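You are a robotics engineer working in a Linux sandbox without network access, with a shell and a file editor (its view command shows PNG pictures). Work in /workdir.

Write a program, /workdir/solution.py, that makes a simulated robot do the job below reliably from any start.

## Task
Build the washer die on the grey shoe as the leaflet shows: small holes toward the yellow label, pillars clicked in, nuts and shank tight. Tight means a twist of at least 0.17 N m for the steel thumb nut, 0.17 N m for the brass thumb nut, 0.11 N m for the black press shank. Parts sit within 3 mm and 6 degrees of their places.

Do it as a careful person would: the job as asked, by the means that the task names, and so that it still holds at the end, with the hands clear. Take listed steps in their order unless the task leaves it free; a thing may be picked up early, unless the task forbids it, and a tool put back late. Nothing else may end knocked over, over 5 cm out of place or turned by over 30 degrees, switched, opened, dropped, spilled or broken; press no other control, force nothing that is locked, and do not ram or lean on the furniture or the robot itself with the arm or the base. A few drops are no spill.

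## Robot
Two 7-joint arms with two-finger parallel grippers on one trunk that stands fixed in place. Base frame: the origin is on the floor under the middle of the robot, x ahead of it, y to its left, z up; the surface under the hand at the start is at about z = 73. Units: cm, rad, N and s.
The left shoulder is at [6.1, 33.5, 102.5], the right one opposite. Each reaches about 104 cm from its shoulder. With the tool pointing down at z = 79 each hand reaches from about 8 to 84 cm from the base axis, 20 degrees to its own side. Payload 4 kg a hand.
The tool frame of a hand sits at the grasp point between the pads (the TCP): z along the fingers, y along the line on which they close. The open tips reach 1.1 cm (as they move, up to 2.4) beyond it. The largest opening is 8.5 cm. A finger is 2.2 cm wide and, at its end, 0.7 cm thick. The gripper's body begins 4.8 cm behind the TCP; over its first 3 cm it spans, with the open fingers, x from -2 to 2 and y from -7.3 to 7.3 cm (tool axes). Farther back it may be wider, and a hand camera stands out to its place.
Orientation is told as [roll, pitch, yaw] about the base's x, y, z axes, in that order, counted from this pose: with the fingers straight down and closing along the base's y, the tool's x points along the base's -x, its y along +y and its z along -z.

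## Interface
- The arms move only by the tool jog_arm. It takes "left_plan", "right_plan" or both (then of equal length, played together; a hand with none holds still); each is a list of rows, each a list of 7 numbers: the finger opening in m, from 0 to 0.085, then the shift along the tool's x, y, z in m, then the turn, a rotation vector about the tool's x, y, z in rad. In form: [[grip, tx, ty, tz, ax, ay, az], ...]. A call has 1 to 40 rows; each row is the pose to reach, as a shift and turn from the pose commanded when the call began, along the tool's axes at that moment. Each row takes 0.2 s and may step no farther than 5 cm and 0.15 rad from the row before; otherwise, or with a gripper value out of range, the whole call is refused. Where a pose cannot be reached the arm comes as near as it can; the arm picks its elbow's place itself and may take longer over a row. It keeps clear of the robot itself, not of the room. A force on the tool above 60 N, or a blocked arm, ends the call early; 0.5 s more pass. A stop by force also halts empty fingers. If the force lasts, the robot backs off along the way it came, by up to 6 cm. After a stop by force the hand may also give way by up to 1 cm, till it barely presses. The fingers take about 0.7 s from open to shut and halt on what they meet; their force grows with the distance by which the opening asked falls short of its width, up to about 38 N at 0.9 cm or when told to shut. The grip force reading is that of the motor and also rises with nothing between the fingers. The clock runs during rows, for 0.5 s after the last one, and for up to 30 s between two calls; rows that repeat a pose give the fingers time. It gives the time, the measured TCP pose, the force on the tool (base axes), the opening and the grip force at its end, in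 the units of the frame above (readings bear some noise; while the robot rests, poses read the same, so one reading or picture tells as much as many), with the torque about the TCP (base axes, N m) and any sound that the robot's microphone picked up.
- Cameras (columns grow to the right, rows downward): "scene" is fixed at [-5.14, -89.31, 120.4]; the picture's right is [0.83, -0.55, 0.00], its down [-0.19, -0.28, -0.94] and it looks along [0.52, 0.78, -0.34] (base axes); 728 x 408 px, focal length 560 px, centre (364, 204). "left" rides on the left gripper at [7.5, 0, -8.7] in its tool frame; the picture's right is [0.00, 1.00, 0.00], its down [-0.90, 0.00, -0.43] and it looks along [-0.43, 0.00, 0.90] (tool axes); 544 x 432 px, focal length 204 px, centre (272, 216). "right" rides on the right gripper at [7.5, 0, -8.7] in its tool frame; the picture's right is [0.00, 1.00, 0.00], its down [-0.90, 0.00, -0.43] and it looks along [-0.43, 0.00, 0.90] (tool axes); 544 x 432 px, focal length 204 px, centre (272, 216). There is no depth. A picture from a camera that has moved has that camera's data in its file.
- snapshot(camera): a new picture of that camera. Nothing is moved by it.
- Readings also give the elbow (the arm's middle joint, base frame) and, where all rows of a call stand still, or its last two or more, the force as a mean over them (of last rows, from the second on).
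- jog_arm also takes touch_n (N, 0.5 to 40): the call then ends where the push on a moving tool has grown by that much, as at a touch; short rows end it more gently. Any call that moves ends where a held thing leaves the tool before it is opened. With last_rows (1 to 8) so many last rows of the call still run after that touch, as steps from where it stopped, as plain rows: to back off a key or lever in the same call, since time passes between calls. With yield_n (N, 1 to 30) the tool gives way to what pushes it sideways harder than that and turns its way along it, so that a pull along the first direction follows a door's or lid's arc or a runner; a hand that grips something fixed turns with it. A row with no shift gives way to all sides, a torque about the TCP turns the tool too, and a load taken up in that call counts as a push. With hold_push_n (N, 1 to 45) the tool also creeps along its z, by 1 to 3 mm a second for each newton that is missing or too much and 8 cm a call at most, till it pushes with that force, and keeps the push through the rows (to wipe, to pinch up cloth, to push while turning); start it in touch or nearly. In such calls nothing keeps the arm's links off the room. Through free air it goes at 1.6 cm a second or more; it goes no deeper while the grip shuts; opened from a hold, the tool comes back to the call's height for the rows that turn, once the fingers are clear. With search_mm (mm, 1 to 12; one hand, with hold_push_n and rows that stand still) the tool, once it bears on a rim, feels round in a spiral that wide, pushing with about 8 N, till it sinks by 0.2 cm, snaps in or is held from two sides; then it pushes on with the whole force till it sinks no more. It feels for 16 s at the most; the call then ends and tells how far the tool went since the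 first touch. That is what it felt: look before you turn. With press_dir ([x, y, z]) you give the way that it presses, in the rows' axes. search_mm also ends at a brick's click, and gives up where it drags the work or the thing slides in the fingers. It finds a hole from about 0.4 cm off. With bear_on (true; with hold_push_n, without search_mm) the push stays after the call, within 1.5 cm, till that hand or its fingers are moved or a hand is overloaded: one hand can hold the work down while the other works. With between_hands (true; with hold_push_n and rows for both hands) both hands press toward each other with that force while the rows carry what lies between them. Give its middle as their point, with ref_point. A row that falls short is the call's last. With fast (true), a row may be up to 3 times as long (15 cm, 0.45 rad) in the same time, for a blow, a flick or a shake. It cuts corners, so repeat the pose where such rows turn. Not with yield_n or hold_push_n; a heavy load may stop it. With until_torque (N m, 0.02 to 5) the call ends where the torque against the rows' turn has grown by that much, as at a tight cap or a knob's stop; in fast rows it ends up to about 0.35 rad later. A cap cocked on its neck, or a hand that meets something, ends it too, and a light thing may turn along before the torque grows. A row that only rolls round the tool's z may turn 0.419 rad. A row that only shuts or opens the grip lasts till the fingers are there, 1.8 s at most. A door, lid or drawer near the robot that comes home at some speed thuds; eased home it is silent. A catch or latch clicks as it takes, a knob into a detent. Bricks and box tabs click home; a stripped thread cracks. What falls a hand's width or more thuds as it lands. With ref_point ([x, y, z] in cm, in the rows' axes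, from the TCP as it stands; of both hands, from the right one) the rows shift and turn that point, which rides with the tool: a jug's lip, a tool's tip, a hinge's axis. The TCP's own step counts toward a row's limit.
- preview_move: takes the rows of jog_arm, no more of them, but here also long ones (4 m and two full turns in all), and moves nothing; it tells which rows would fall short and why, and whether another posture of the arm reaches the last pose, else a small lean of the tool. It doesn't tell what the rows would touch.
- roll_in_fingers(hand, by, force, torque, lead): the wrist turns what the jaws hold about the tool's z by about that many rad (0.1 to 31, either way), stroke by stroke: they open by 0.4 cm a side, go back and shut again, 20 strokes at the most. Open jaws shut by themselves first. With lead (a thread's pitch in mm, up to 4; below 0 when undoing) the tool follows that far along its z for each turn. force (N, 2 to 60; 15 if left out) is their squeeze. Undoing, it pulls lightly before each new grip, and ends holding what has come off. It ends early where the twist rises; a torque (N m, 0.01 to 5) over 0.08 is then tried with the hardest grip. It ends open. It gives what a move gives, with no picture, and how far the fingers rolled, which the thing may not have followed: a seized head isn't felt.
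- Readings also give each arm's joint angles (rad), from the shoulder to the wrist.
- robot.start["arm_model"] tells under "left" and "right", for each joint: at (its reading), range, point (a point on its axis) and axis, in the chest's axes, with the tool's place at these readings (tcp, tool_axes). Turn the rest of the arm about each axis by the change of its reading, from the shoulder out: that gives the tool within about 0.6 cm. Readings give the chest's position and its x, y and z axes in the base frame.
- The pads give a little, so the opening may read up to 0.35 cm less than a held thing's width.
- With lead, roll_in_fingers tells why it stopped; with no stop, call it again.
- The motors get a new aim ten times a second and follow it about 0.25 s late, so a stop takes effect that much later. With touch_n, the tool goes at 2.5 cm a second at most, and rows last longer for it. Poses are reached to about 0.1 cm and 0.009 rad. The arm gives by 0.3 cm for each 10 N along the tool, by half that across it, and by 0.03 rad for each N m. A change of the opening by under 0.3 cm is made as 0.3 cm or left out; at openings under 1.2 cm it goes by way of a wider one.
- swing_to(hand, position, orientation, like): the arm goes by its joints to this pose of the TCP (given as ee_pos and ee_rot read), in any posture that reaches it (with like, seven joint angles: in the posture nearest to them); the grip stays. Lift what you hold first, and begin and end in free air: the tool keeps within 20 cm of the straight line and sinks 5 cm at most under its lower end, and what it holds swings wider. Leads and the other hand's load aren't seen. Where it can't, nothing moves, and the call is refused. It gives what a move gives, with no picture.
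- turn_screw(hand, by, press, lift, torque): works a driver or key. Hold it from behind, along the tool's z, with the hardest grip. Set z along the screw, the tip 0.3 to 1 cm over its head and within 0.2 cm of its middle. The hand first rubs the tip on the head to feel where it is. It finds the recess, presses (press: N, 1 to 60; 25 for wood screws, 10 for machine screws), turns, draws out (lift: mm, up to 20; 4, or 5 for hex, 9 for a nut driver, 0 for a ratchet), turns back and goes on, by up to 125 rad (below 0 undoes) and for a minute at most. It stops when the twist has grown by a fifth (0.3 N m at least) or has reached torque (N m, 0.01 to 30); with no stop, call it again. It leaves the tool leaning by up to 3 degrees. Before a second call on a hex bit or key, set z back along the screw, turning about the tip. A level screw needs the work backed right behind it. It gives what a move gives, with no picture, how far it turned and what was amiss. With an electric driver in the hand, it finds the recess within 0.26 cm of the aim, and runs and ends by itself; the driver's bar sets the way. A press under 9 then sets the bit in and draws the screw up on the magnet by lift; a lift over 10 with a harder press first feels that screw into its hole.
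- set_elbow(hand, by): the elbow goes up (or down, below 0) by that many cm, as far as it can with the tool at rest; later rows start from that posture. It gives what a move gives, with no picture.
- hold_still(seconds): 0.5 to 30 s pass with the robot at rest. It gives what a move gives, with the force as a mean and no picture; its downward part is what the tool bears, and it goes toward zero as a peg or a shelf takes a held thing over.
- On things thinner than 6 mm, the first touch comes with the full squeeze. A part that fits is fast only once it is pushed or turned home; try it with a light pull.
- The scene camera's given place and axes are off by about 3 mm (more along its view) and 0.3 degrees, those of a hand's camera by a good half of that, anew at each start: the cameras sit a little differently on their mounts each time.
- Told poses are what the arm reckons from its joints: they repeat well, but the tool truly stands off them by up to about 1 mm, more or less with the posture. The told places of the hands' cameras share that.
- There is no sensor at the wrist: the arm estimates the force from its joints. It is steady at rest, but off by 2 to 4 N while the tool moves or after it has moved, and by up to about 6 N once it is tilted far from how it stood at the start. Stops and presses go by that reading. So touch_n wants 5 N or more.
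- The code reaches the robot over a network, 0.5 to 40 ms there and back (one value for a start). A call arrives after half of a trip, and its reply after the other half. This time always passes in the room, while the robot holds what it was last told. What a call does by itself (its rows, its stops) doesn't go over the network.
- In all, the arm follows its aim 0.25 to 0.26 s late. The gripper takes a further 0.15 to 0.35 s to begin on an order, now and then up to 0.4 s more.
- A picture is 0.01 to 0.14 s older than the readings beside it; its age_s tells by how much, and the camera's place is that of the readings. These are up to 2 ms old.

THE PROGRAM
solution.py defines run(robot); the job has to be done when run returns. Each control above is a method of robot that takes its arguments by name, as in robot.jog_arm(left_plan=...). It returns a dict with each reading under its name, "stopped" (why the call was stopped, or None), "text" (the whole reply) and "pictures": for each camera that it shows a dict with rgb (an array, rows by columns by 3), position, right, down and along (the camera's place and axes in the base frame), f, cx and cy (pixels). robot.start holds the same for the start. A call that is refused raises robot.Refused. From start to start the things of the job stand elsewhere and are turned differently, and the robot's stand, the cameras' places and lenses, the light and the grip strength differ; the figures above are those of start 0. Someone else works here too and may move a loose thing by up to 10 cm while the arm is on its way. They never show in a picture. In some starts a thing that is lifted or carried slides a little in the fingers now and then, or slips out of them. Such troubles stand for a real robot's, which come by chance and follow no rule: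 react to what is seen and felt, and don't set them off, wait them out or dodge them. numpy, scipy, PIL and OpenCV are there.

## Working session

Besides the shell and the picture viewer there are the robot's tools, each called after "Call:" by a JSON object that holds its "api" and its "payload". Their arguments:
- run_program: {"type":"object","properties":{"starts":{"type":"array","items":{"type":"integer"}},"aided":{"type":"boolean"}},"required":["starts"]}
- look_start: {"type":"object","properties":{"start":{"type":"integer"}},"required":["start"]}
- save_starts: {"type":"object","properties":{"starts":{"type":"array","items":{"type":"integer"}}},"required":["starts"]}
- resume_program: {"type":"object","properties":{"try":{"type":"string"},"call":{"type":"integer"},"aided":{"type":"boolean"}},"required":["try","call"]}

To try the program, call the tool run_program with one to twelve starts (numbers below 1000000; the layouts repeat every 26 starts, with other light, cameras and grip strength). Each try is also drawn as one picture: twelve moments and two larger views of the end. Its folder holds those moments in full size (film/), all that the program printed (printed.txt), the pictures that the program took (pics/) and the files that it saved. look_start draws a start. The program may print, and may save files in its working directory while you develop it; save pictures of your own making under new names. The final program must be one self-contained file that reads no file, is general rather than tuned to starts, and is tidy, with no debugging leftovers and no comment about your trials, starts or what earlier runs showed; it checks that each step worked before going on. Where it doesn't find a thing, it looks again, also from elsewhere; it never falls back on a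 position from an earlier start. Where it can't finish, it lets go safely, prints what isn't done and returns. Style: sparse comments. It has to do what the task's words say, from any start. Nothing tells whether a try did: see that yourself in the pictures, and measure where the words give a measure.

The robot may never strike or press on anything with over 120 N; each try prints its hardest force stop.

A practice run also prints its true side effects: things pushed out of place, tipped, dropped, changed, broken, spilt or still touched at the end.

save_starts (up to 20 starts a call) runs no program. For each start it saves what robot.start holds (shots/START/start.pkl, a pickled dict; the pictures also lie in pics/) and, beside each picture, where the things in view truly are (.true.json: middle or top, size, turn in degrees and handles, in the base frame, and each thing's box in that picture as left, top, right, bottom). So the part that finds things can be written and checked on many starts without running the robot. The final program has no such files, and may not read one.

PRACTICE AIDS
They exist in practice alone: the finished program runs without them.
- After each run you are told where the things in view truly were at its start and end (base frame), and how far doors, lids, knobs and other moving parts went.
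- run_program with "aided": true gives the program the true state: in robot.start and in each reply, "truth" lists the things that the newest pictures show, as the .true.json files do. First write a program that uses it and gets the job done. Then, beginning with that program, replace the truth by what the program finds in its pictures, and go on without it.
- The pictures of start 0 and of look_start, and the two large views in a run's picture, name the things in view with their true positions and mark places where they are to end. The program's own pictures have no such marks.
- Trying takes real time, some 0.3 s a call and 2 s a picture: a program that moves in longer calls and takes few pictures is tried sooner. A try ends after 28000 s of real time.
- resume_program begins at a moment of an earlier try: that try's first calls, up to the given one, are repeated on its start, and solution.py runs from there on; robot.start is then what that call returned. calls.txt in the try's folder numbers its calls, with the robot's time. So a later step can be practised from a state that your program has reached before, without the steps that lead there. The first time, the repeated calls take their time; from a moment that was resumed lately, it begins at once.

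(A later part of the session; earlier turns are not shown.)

View /workdir/v/a.png

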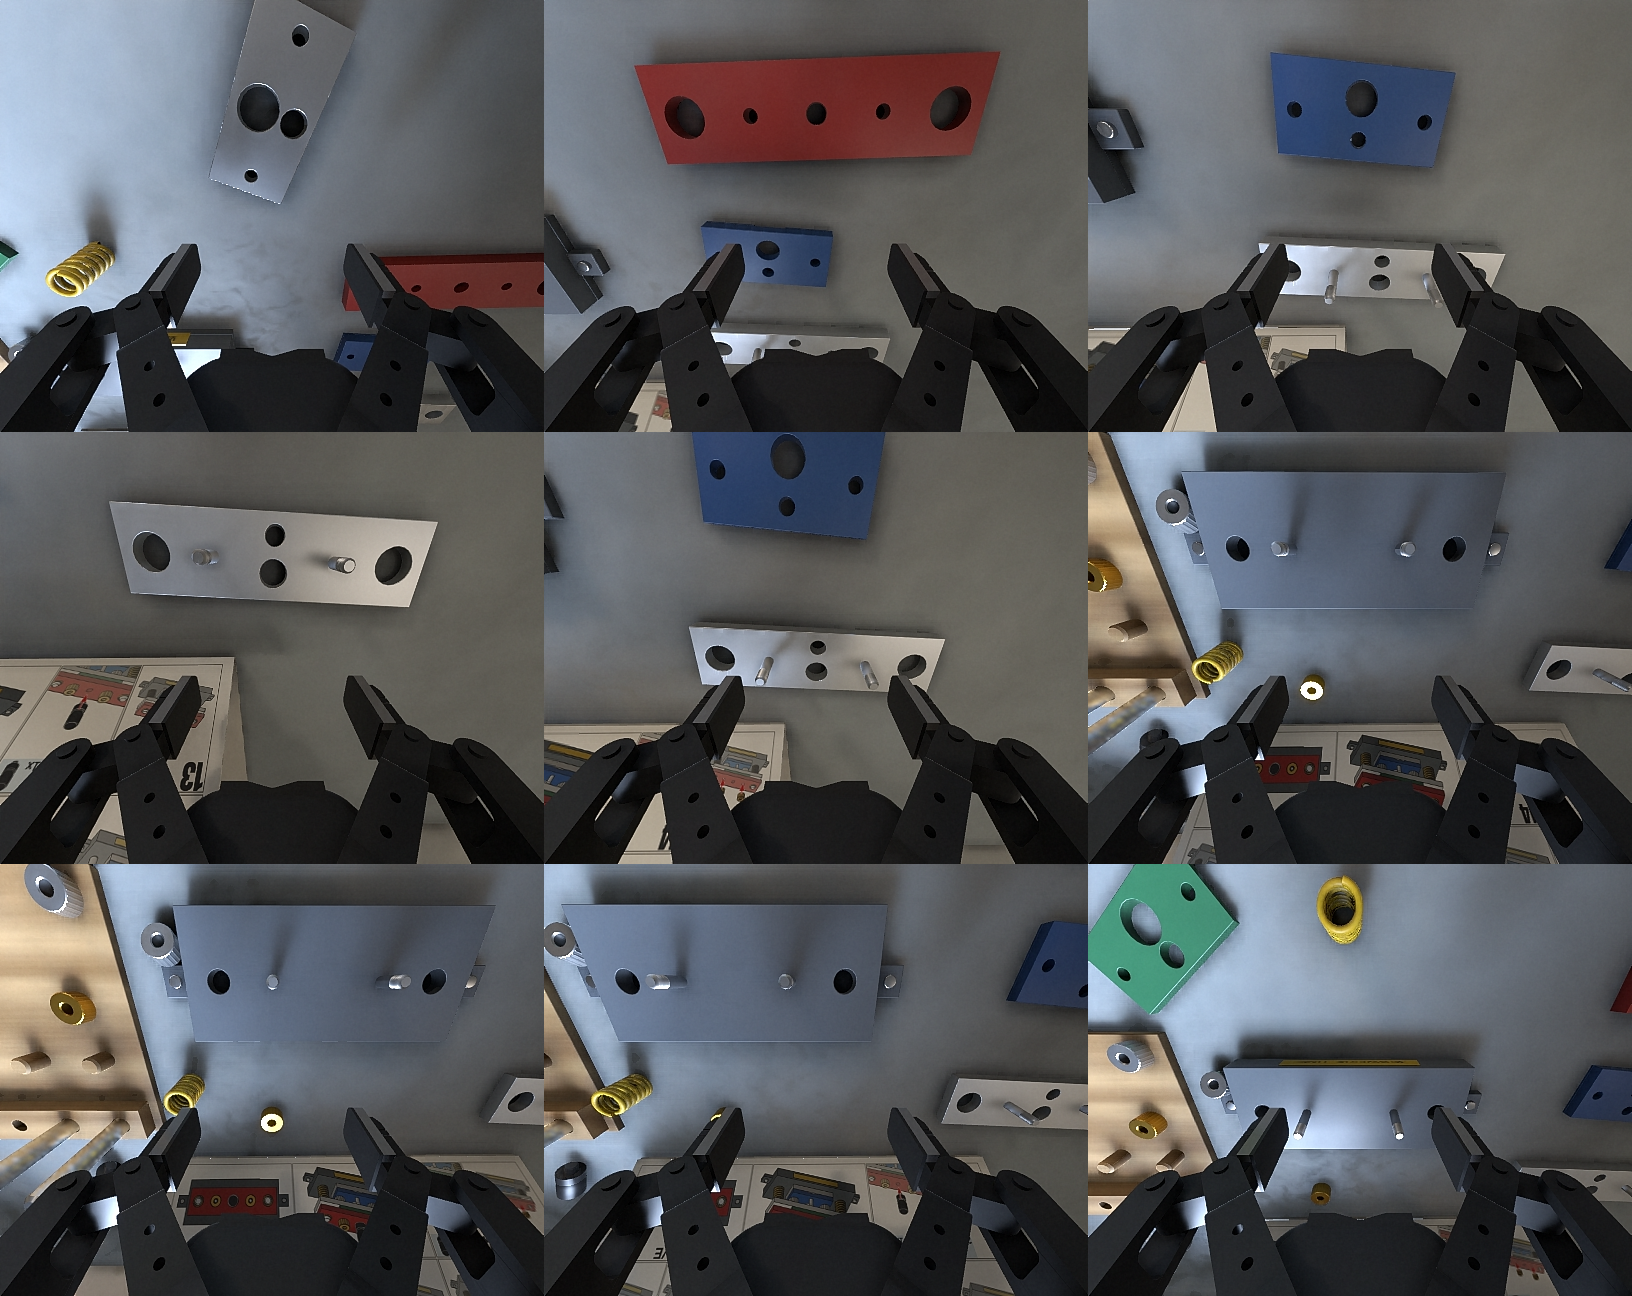

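View /workdir/v/b.png

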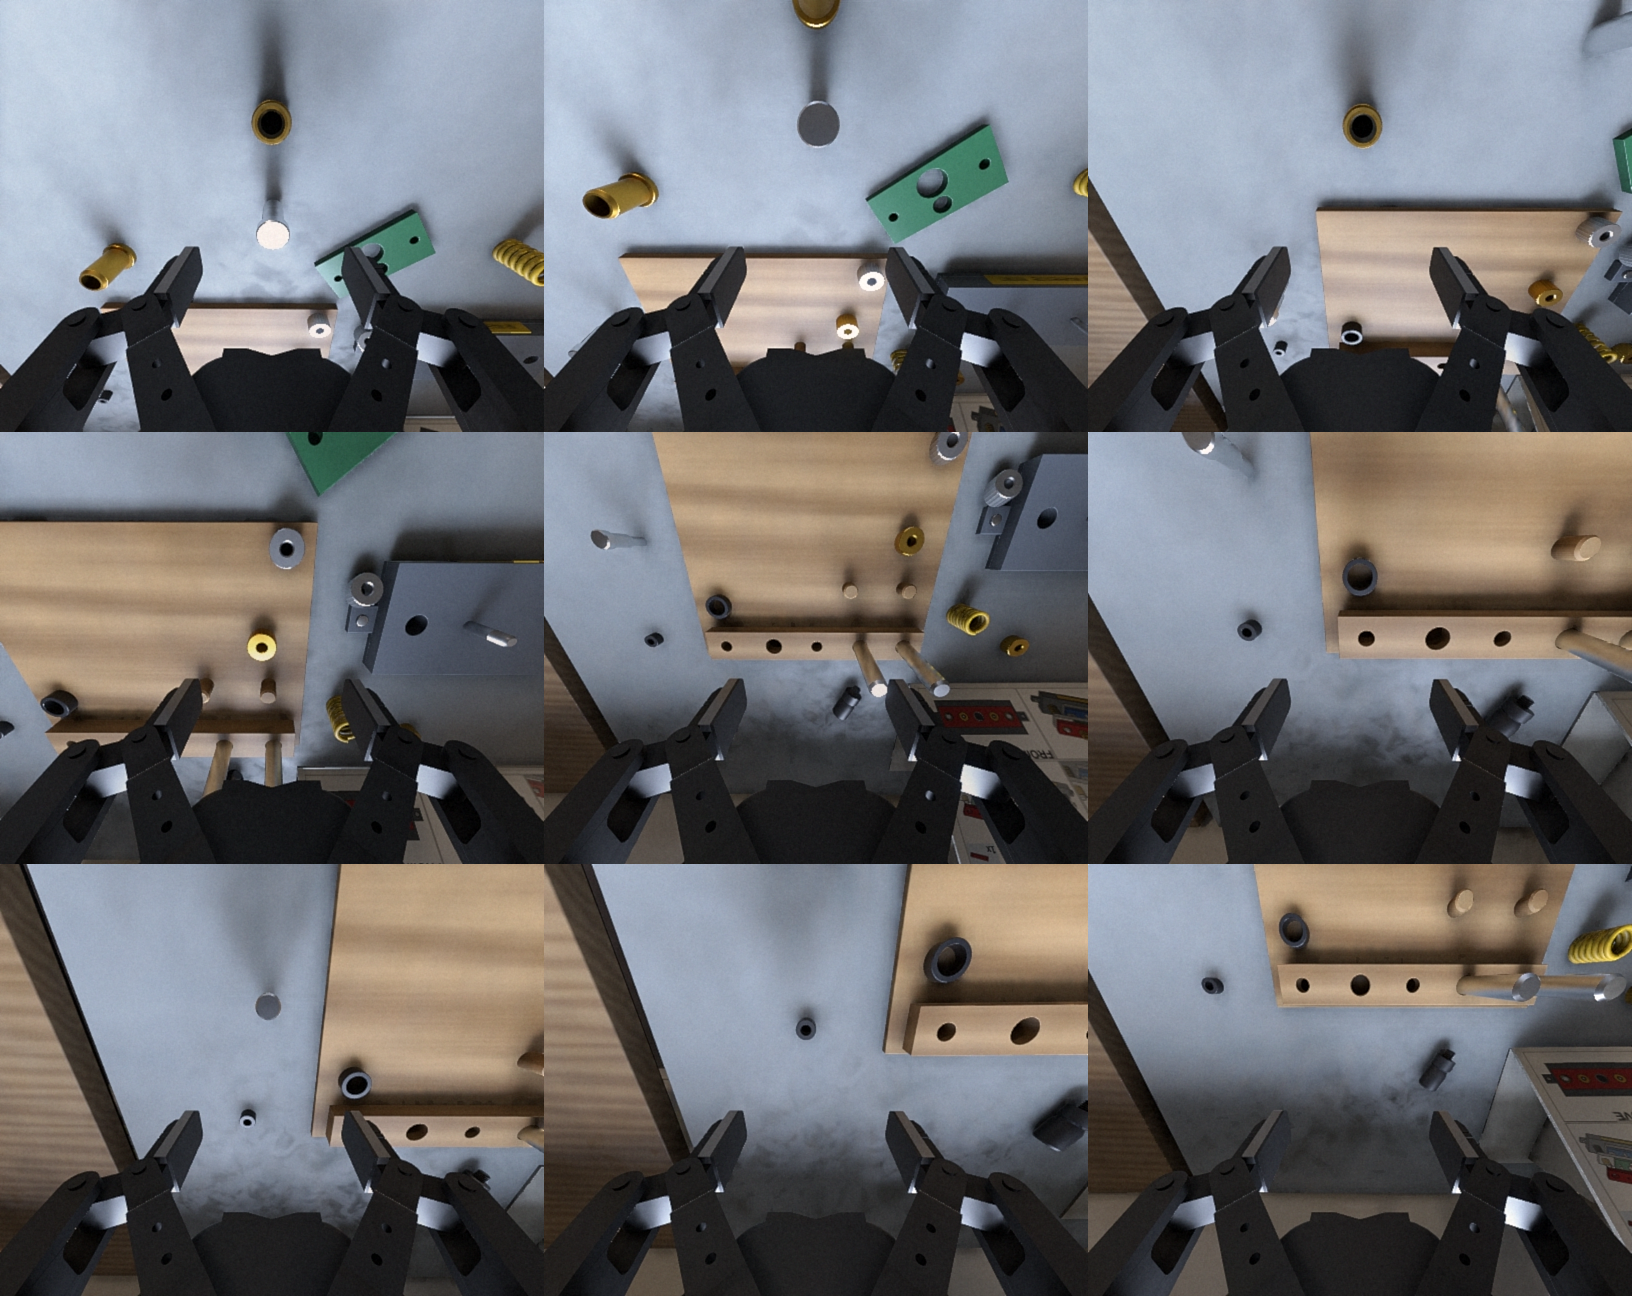

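```bash
cd /workdir; cat > lib0.py <<'E'
import numpy as np, cv2, pickle, os, time
from scipy.spatial.transform import Rotation as Rot
R0=np.diag([-1.,1,-1])
def rmat(rpy): return Rot.from_euler('xyz',rpy).as_matrix()@R0
class Arm:
    def __init__(s,robot,side):
        s.r=robot; s.side=side; s.g=0.085; s.a=np.zeros(3); s.upd(robot.start)
    def upd(s,o):
        s.last=o; s.p=np.array(o[s.side+'_ee_pos'],float); a=np.array(o[s.side+'_ee_rot'],float)
        a[2]+=2*np.pi*np.round((s.a[2]-a[2])/2/np.pi); s.a=a
    def go(s,p=None,a=None,g=None,step=4.0,hold=0,**kw):
        p=s.p if p is None else np.array(p,float); a=s.a if a is None else np.array(a,float); g=s.g if g is None else g
        if abs(a[2]-s.a[2])>2.8:
            s.go((s.p+p)/2,(s.a+a)/2,g,step)
        R=rmat(s.a); n=max(1,int(np.ceil(max(np.linalg.norm(p-s.p)/step,np.linalg.norm(a-s.a)/0.13))))
        rows=[[g,*(R.T@(p-s.p)*k/n/100),*Rot.from_matrix(R.T@rmat(s.a+(a-s.a)*k/n)).as_rotvec()] for k in range(1,n+1)]
        rows+= [rows[-1]]*hold
        rows=[[float(x) for x in r] for r in rows]
        out=s.r.jog_arm(**{s.side+'_plan':rows},**kw)
        s.a=a; s.g=g; s.upd(out)
        if out['stopped'] or np.linalg.norm(s.p-p)>0.5: print('STOP',out['stopped'],s.p,p,out['text'][:300])
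        return out
    def cam_to(s,c,a):
        return s.go(np.array(c)-rmat(a)@np.array([7.5,0,-8.7]),a)
E
cat > solution.py <<'E'
exec(open('/workdir/lib0.py').read())
def run(robot):
    print(os.getcwd(), os.cpu_count())
    t0=time.time()
    L=Arm(robot,'left'); R=Arm(robot,'right')
    D=[]
    def shot(A,c,a=(0,0,0)):
        o=A.cam_to(c,a); e=A.p-(np.array(c)-rmat(a)@np.array([7.5,0,-8.7]))
        o2=robot.snapshot(camera=A.side); p=o2['pictures'][A.side]
        print(c,a,e.round(2),(A.a-a).round(3),o[A.side+'_joint angles'], np.round(np.array(o2.get(A.side+'_ee_pos',[0,0,0]))-A.p,2))
        D.append(dict(side=A.side,pic=p,p=A.p,a=A.a))
    R.go([42,-45,100])
    for x,ys in [(34,(44,28,12,-4)),(48,(-4,12,28,44)),(62,(44,28,12,-4))]:
        for y in ys: shot(L,(x,y,104))
    for y in (4,20,36): shot(L,(72,y,104),(0,-0.4,0))
    for c,yaw in [((56,2,96),0),((56,0,96),1.57),((60,2,96),3.14)]: shot(L,c,(0,0,yaw))
    L.go([42,40,100],(0,0,0.5))
    for x,ys in [(34,(-52,-36,-20,-4)),(48,(-4,-20,-36,-52)),(62,(-52,-36,-20,-4))]:
        for y in ys: shot(R,(x,y,104))
    for c,yaw in [((56,2,96),0),((56,0,96),-1.57),((60,2,96),-3.14)]: shot(R,c,(0,0,yaw))
    for y in (-14,-32,-50): shot(R,(86,y,108),(0,0.4,-3.14))
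    pickle.dump(D,open('survey.pkl','wb'))
    print(time.time()-t0)
E
```

```text
(no output)
```

Call:
{"api": "run_program", "payload": {"starts": [0]}}

```text
start 0: the program ran to its end; ended at 76 s after 74 calls; force stops 0; side effects: none; picture: runs/005_start0/film.png
truly, at the start (base frame, cm): steel die plate middle [31.6, 13.8, 73.6], turned 159.0 degrees; small die ring middle [70.1, -50.4, 73.6], turned 115.0 degrees; large die ring middle [65.6, -41.0, 74.5], turned 171.0 degrees; blue stripper plate middle [56.4, 26.7, 73.5], turned 85.0 degrees; long punch plate middle [68.7, 28.4, 75.1], turned -93.0 degrees; green spacer plate middle [43.4, -14.4, 73.4], turned 126.0 degrees; red top plate middle [45.4, 30.7, 73.6], turned -88.0 degrees; small round punch middle [59.1, -48.3, 75.4], turned -27.0 degrees; large round punch middle [38.2, -24.4, 75.4], turned 0.0 degrees; yellow die spring middle [42.5, -1.2, 75.0], turned 169.0 degrees; brass guide bush middle [43.5, -39.9, 75.0], turned 110.0 degrees; yellow die spring middle [66.8, -13.2, 75.0], turned 2.0 degrees; brass guide bush middle [31.1, -24.5, 75.0], turned 78.0 degrees; steel thumb nut middle [51.9, -19.2, 74.6], turned 58.0 degrees; brass thumb nut middle [70.7, -5.0, 73.7], turned 90.0 degrees; guide pillar middle [70.0, -20.0, 78.9], turned -90.0 degrees
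truly, at the end (base frame, cm): steel die plate middle [31.6, 13.8, 73.6], turned 159.0 degrees; small die ring middle [70.1, -50.4, 73.6], turned 115.0 degrees; large die ring middle [65.6, -41.0, 74.5], turned 171.0 degrees; blue stripper plate middle [56.4, 26.7, 73.5], turned 85.0 degrees; long punch plate middle [68.7, 28.4, 75.1], turned -93.0 degrees; green spacer plate middle [43.4, -14.4, 73.4], turned 126.0 degrees; red top plate middle [45.4, 30.7, 73.6], turned -88.0 degrees; small round punch middle [59.1, -48.3, 75.4], turned -27.0 degrees; large round punch middle [38.2, -24.4, 75.4], turned 0.0 degrees; yellow die spring middle [42.5, -1.2, 75.0], turned 169.0 degrees; brass guide bush middle [43.5, -39.9, 75.0], turned 110.0 degrees; yellow die spring middle [66.8, -13.2, 75.0], turned 2.0 degrees; brass guide bush middle [31.1, -24.5, 75.0], turned 78.0 degrees; steel thumb nut middle [51.9, -19.2, 74.6], turned 58.0 degrees; brass thumb nut middle [70.7, -5.0, 73.7], turned 90.0 degrees; guide pillar middle [70.0, -20.0, 78.9], turned -90.0 degrees
02] [-1.314, 0.813, -1.48, 1.756, 0.829, 1.382, 2.813] [-41.56  51.99 -95.35]
(34, -36, 104) (0, 0, 0) [-0.05  0.04 -0.04] [0. 0. 0.] [-1.012, 0.677, -1.47, 1.901, 0.716, 1.253, 2.449] [-41.45  35.96 -95.26]
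(34, -20, 104) (0, 0, 0) [ 0.08  0.03 -0.01] [0.    0.002 0.   ] [-0.504, 0.634, -1.33, 1.834, 0.658, 1.218, 2.108] [-41.58  19.97 -95.29]
(34, -4, 104) (0, 0, 0) [ 0.07 -0.02 -0.02] [-0.004  0.003 -0.002] [0.023, 0.731, -1.168, 1.574, 0.689, 1.306, 1.854] [-41.57   4.02 -95.28]
(48, -4, 104) (0, 0, 0) [-0.04 -0.07  0.08] [ 0.    -0.002 -0.001] [0.087, 0.925, -1.086, 1.121, 0.789, 1.496, 2.129] [-55.46   4.07 -95.38]
(48, -20, 104) (0, 0, 0) [ 0.05 -0.03  0.  ] [ 0.004 -0.007  0.   ] [-0.321, 0.838, -1.168, 1.391, 0.77, 1.396, 2.3] [-55.55  20.03 -95.3 ]
(48, -36, 104) (0, 0, 0) [-0.03  0.1  -0.06] [0.003 0.    0.002] [-0.675, 0.84, -1.225, 1.445, 0.787, 1.401, 2.576] [-55.47  35.9  -95.24]
(48, -52, 104) (0, 0, 0) [ 0.01 -0.09  0.1 ] [0.002 0.002 0.   ] [-0.916, 0.901, -1.21, 1.304, 0.826, 1.468, 2.922] [-55.51  52.09 -95.4 ]
(62, -52, 104) (0, 0, 0) [-0.07  0.06 -0.06] [-0.005  0.002 -0.002] [-0.517, 1.299, -1.822, 0.574, 1.637, 1.937, 3.061] [-69.43  51.94 -95.24]
(62, -36, 104) (0, 0, 0) [ 0.13 -0.07  0.12] [-0.004 -0.002 -0.002] [-0.374, 1.23, -1.625, 0.761, 1.372, 1.85, 2.716] [-69.63  36.07 -95.42]
(62, -20, 104) (0, 0, 0) [-0.06 -0.05 -0.09] [-0.002  0.    -0.002] [-0.091, 1.237, -1.611, 0.689, 1.384, 1.854, 2.51] [-69.44  20.05 -95.21]
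(62, -4, 104) (0, 0, 0) [-0.21  0.06  0.12] [ 0.003 -0.005  0.002] [0.412, 1.255, -1.487, 0.072, 1.463, 1.874, 2.655] [-69.29   3.94 -95.42]
(56, 2, 96) (0, 0, 0) [ 0.14 -0.09  0.1 ] [0.004 0.005 0.   ] [0.271, 1.365, -1.62, 0.661, 1.475, 1.763, 2.194] [-63.64  -1.91 -87.4 ]
(56, 0, 96) (0, 0, -1.57) [-0.05  0.02 -0.05] [ 0.003 -0.002 -0.003] [-0.07, 1.325, -1.646, 1.304, 1.356, 1.707, 0.311] [-55.96   7.48 -87.25]
(60, 2, 96) (0, 0, -3.14) [-0.05  0.09  0.04] [ 0.002 -0.007  0.006] [0.143, 1.244, -1.478, 1.196, 1.229, 1.609, -1.323] [-52.45  -2.08 -87.34]
(86, -14, 108) (0, 0.4, -3.14) [-0.01 -0.1   0.07] [-0.004  0.001 -0.001] [0.066, 1.216, -1.428, 0.517, 1.489, 1.47, -0.578] [-82.47  14.11 -97.14]
(86, -32, 108) (0, 0.4, -3.14) [-0.1   0.17  0.05] [ 0.003 -0.001  0.   ] [-0.295, 1.203, -1.489, 0.733, 1.438, 1.429, -0.449] [-82.38  31.84 -97.12]
(86, -50, 108) (0, 0.4, -3.14) [-0.01 -0.11 -0.02] [-0.005  0.003 -0.003] [-0.497, 1.241, -1.546, 0.557, 1.4, 1.433, -0.08] [-82.47  50.12 -97.05]
116.90651631355286
```

```bash
cd /workdir; ls . runs/005_start0; cat runs/005_start0/pics/003_left.json
```

```text
.:
geo.py
lib0.py
mont.py
pics
runs
shots
solution.py
start0
v

runs/005_start0:
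calls.txt
film
film.png
pics
printed.txt
solution.py
survey.pkl
{"position": [34.01, 44.17, 104.1], "right": [-0.0003, 1.0, -0.0036], "down": [0.9024, 0.0018, 0.4308], "along": [0.4308, -0.0031, -0.9024], "f": 204.5, "cx": 272.0, "cy": 216.0, "age_s": 0.023}
```

```bash
cd /workdir; head -3 runs/005_start0/printed.txt; sed -i 's/^        print(c,a,e.round.*$//' solution.py; sed -i "s/,out\['text'\]\[:300\])/)/" lib0.py
```

```text
/workdir/runs/005_start0 2
(34, 44, 104) (0, 0, 0) [0.02 0.04 0.02] [-0.003 -0.002  0.   ] [-0.998, 0.405, -0.932, 1.861, 0.367, 1.061, 3.065] [-41.52 -44.04 -95.32]
(34, 28, 104) (0, 0, 0) [ 0.02 -0.12 -0.02] [0.003 0.    0.002] [-0.637, 0.417, -1.052, 1.897, 0.417, 1.068, 2.555] [-41.52 -27.88 -95.28]
```

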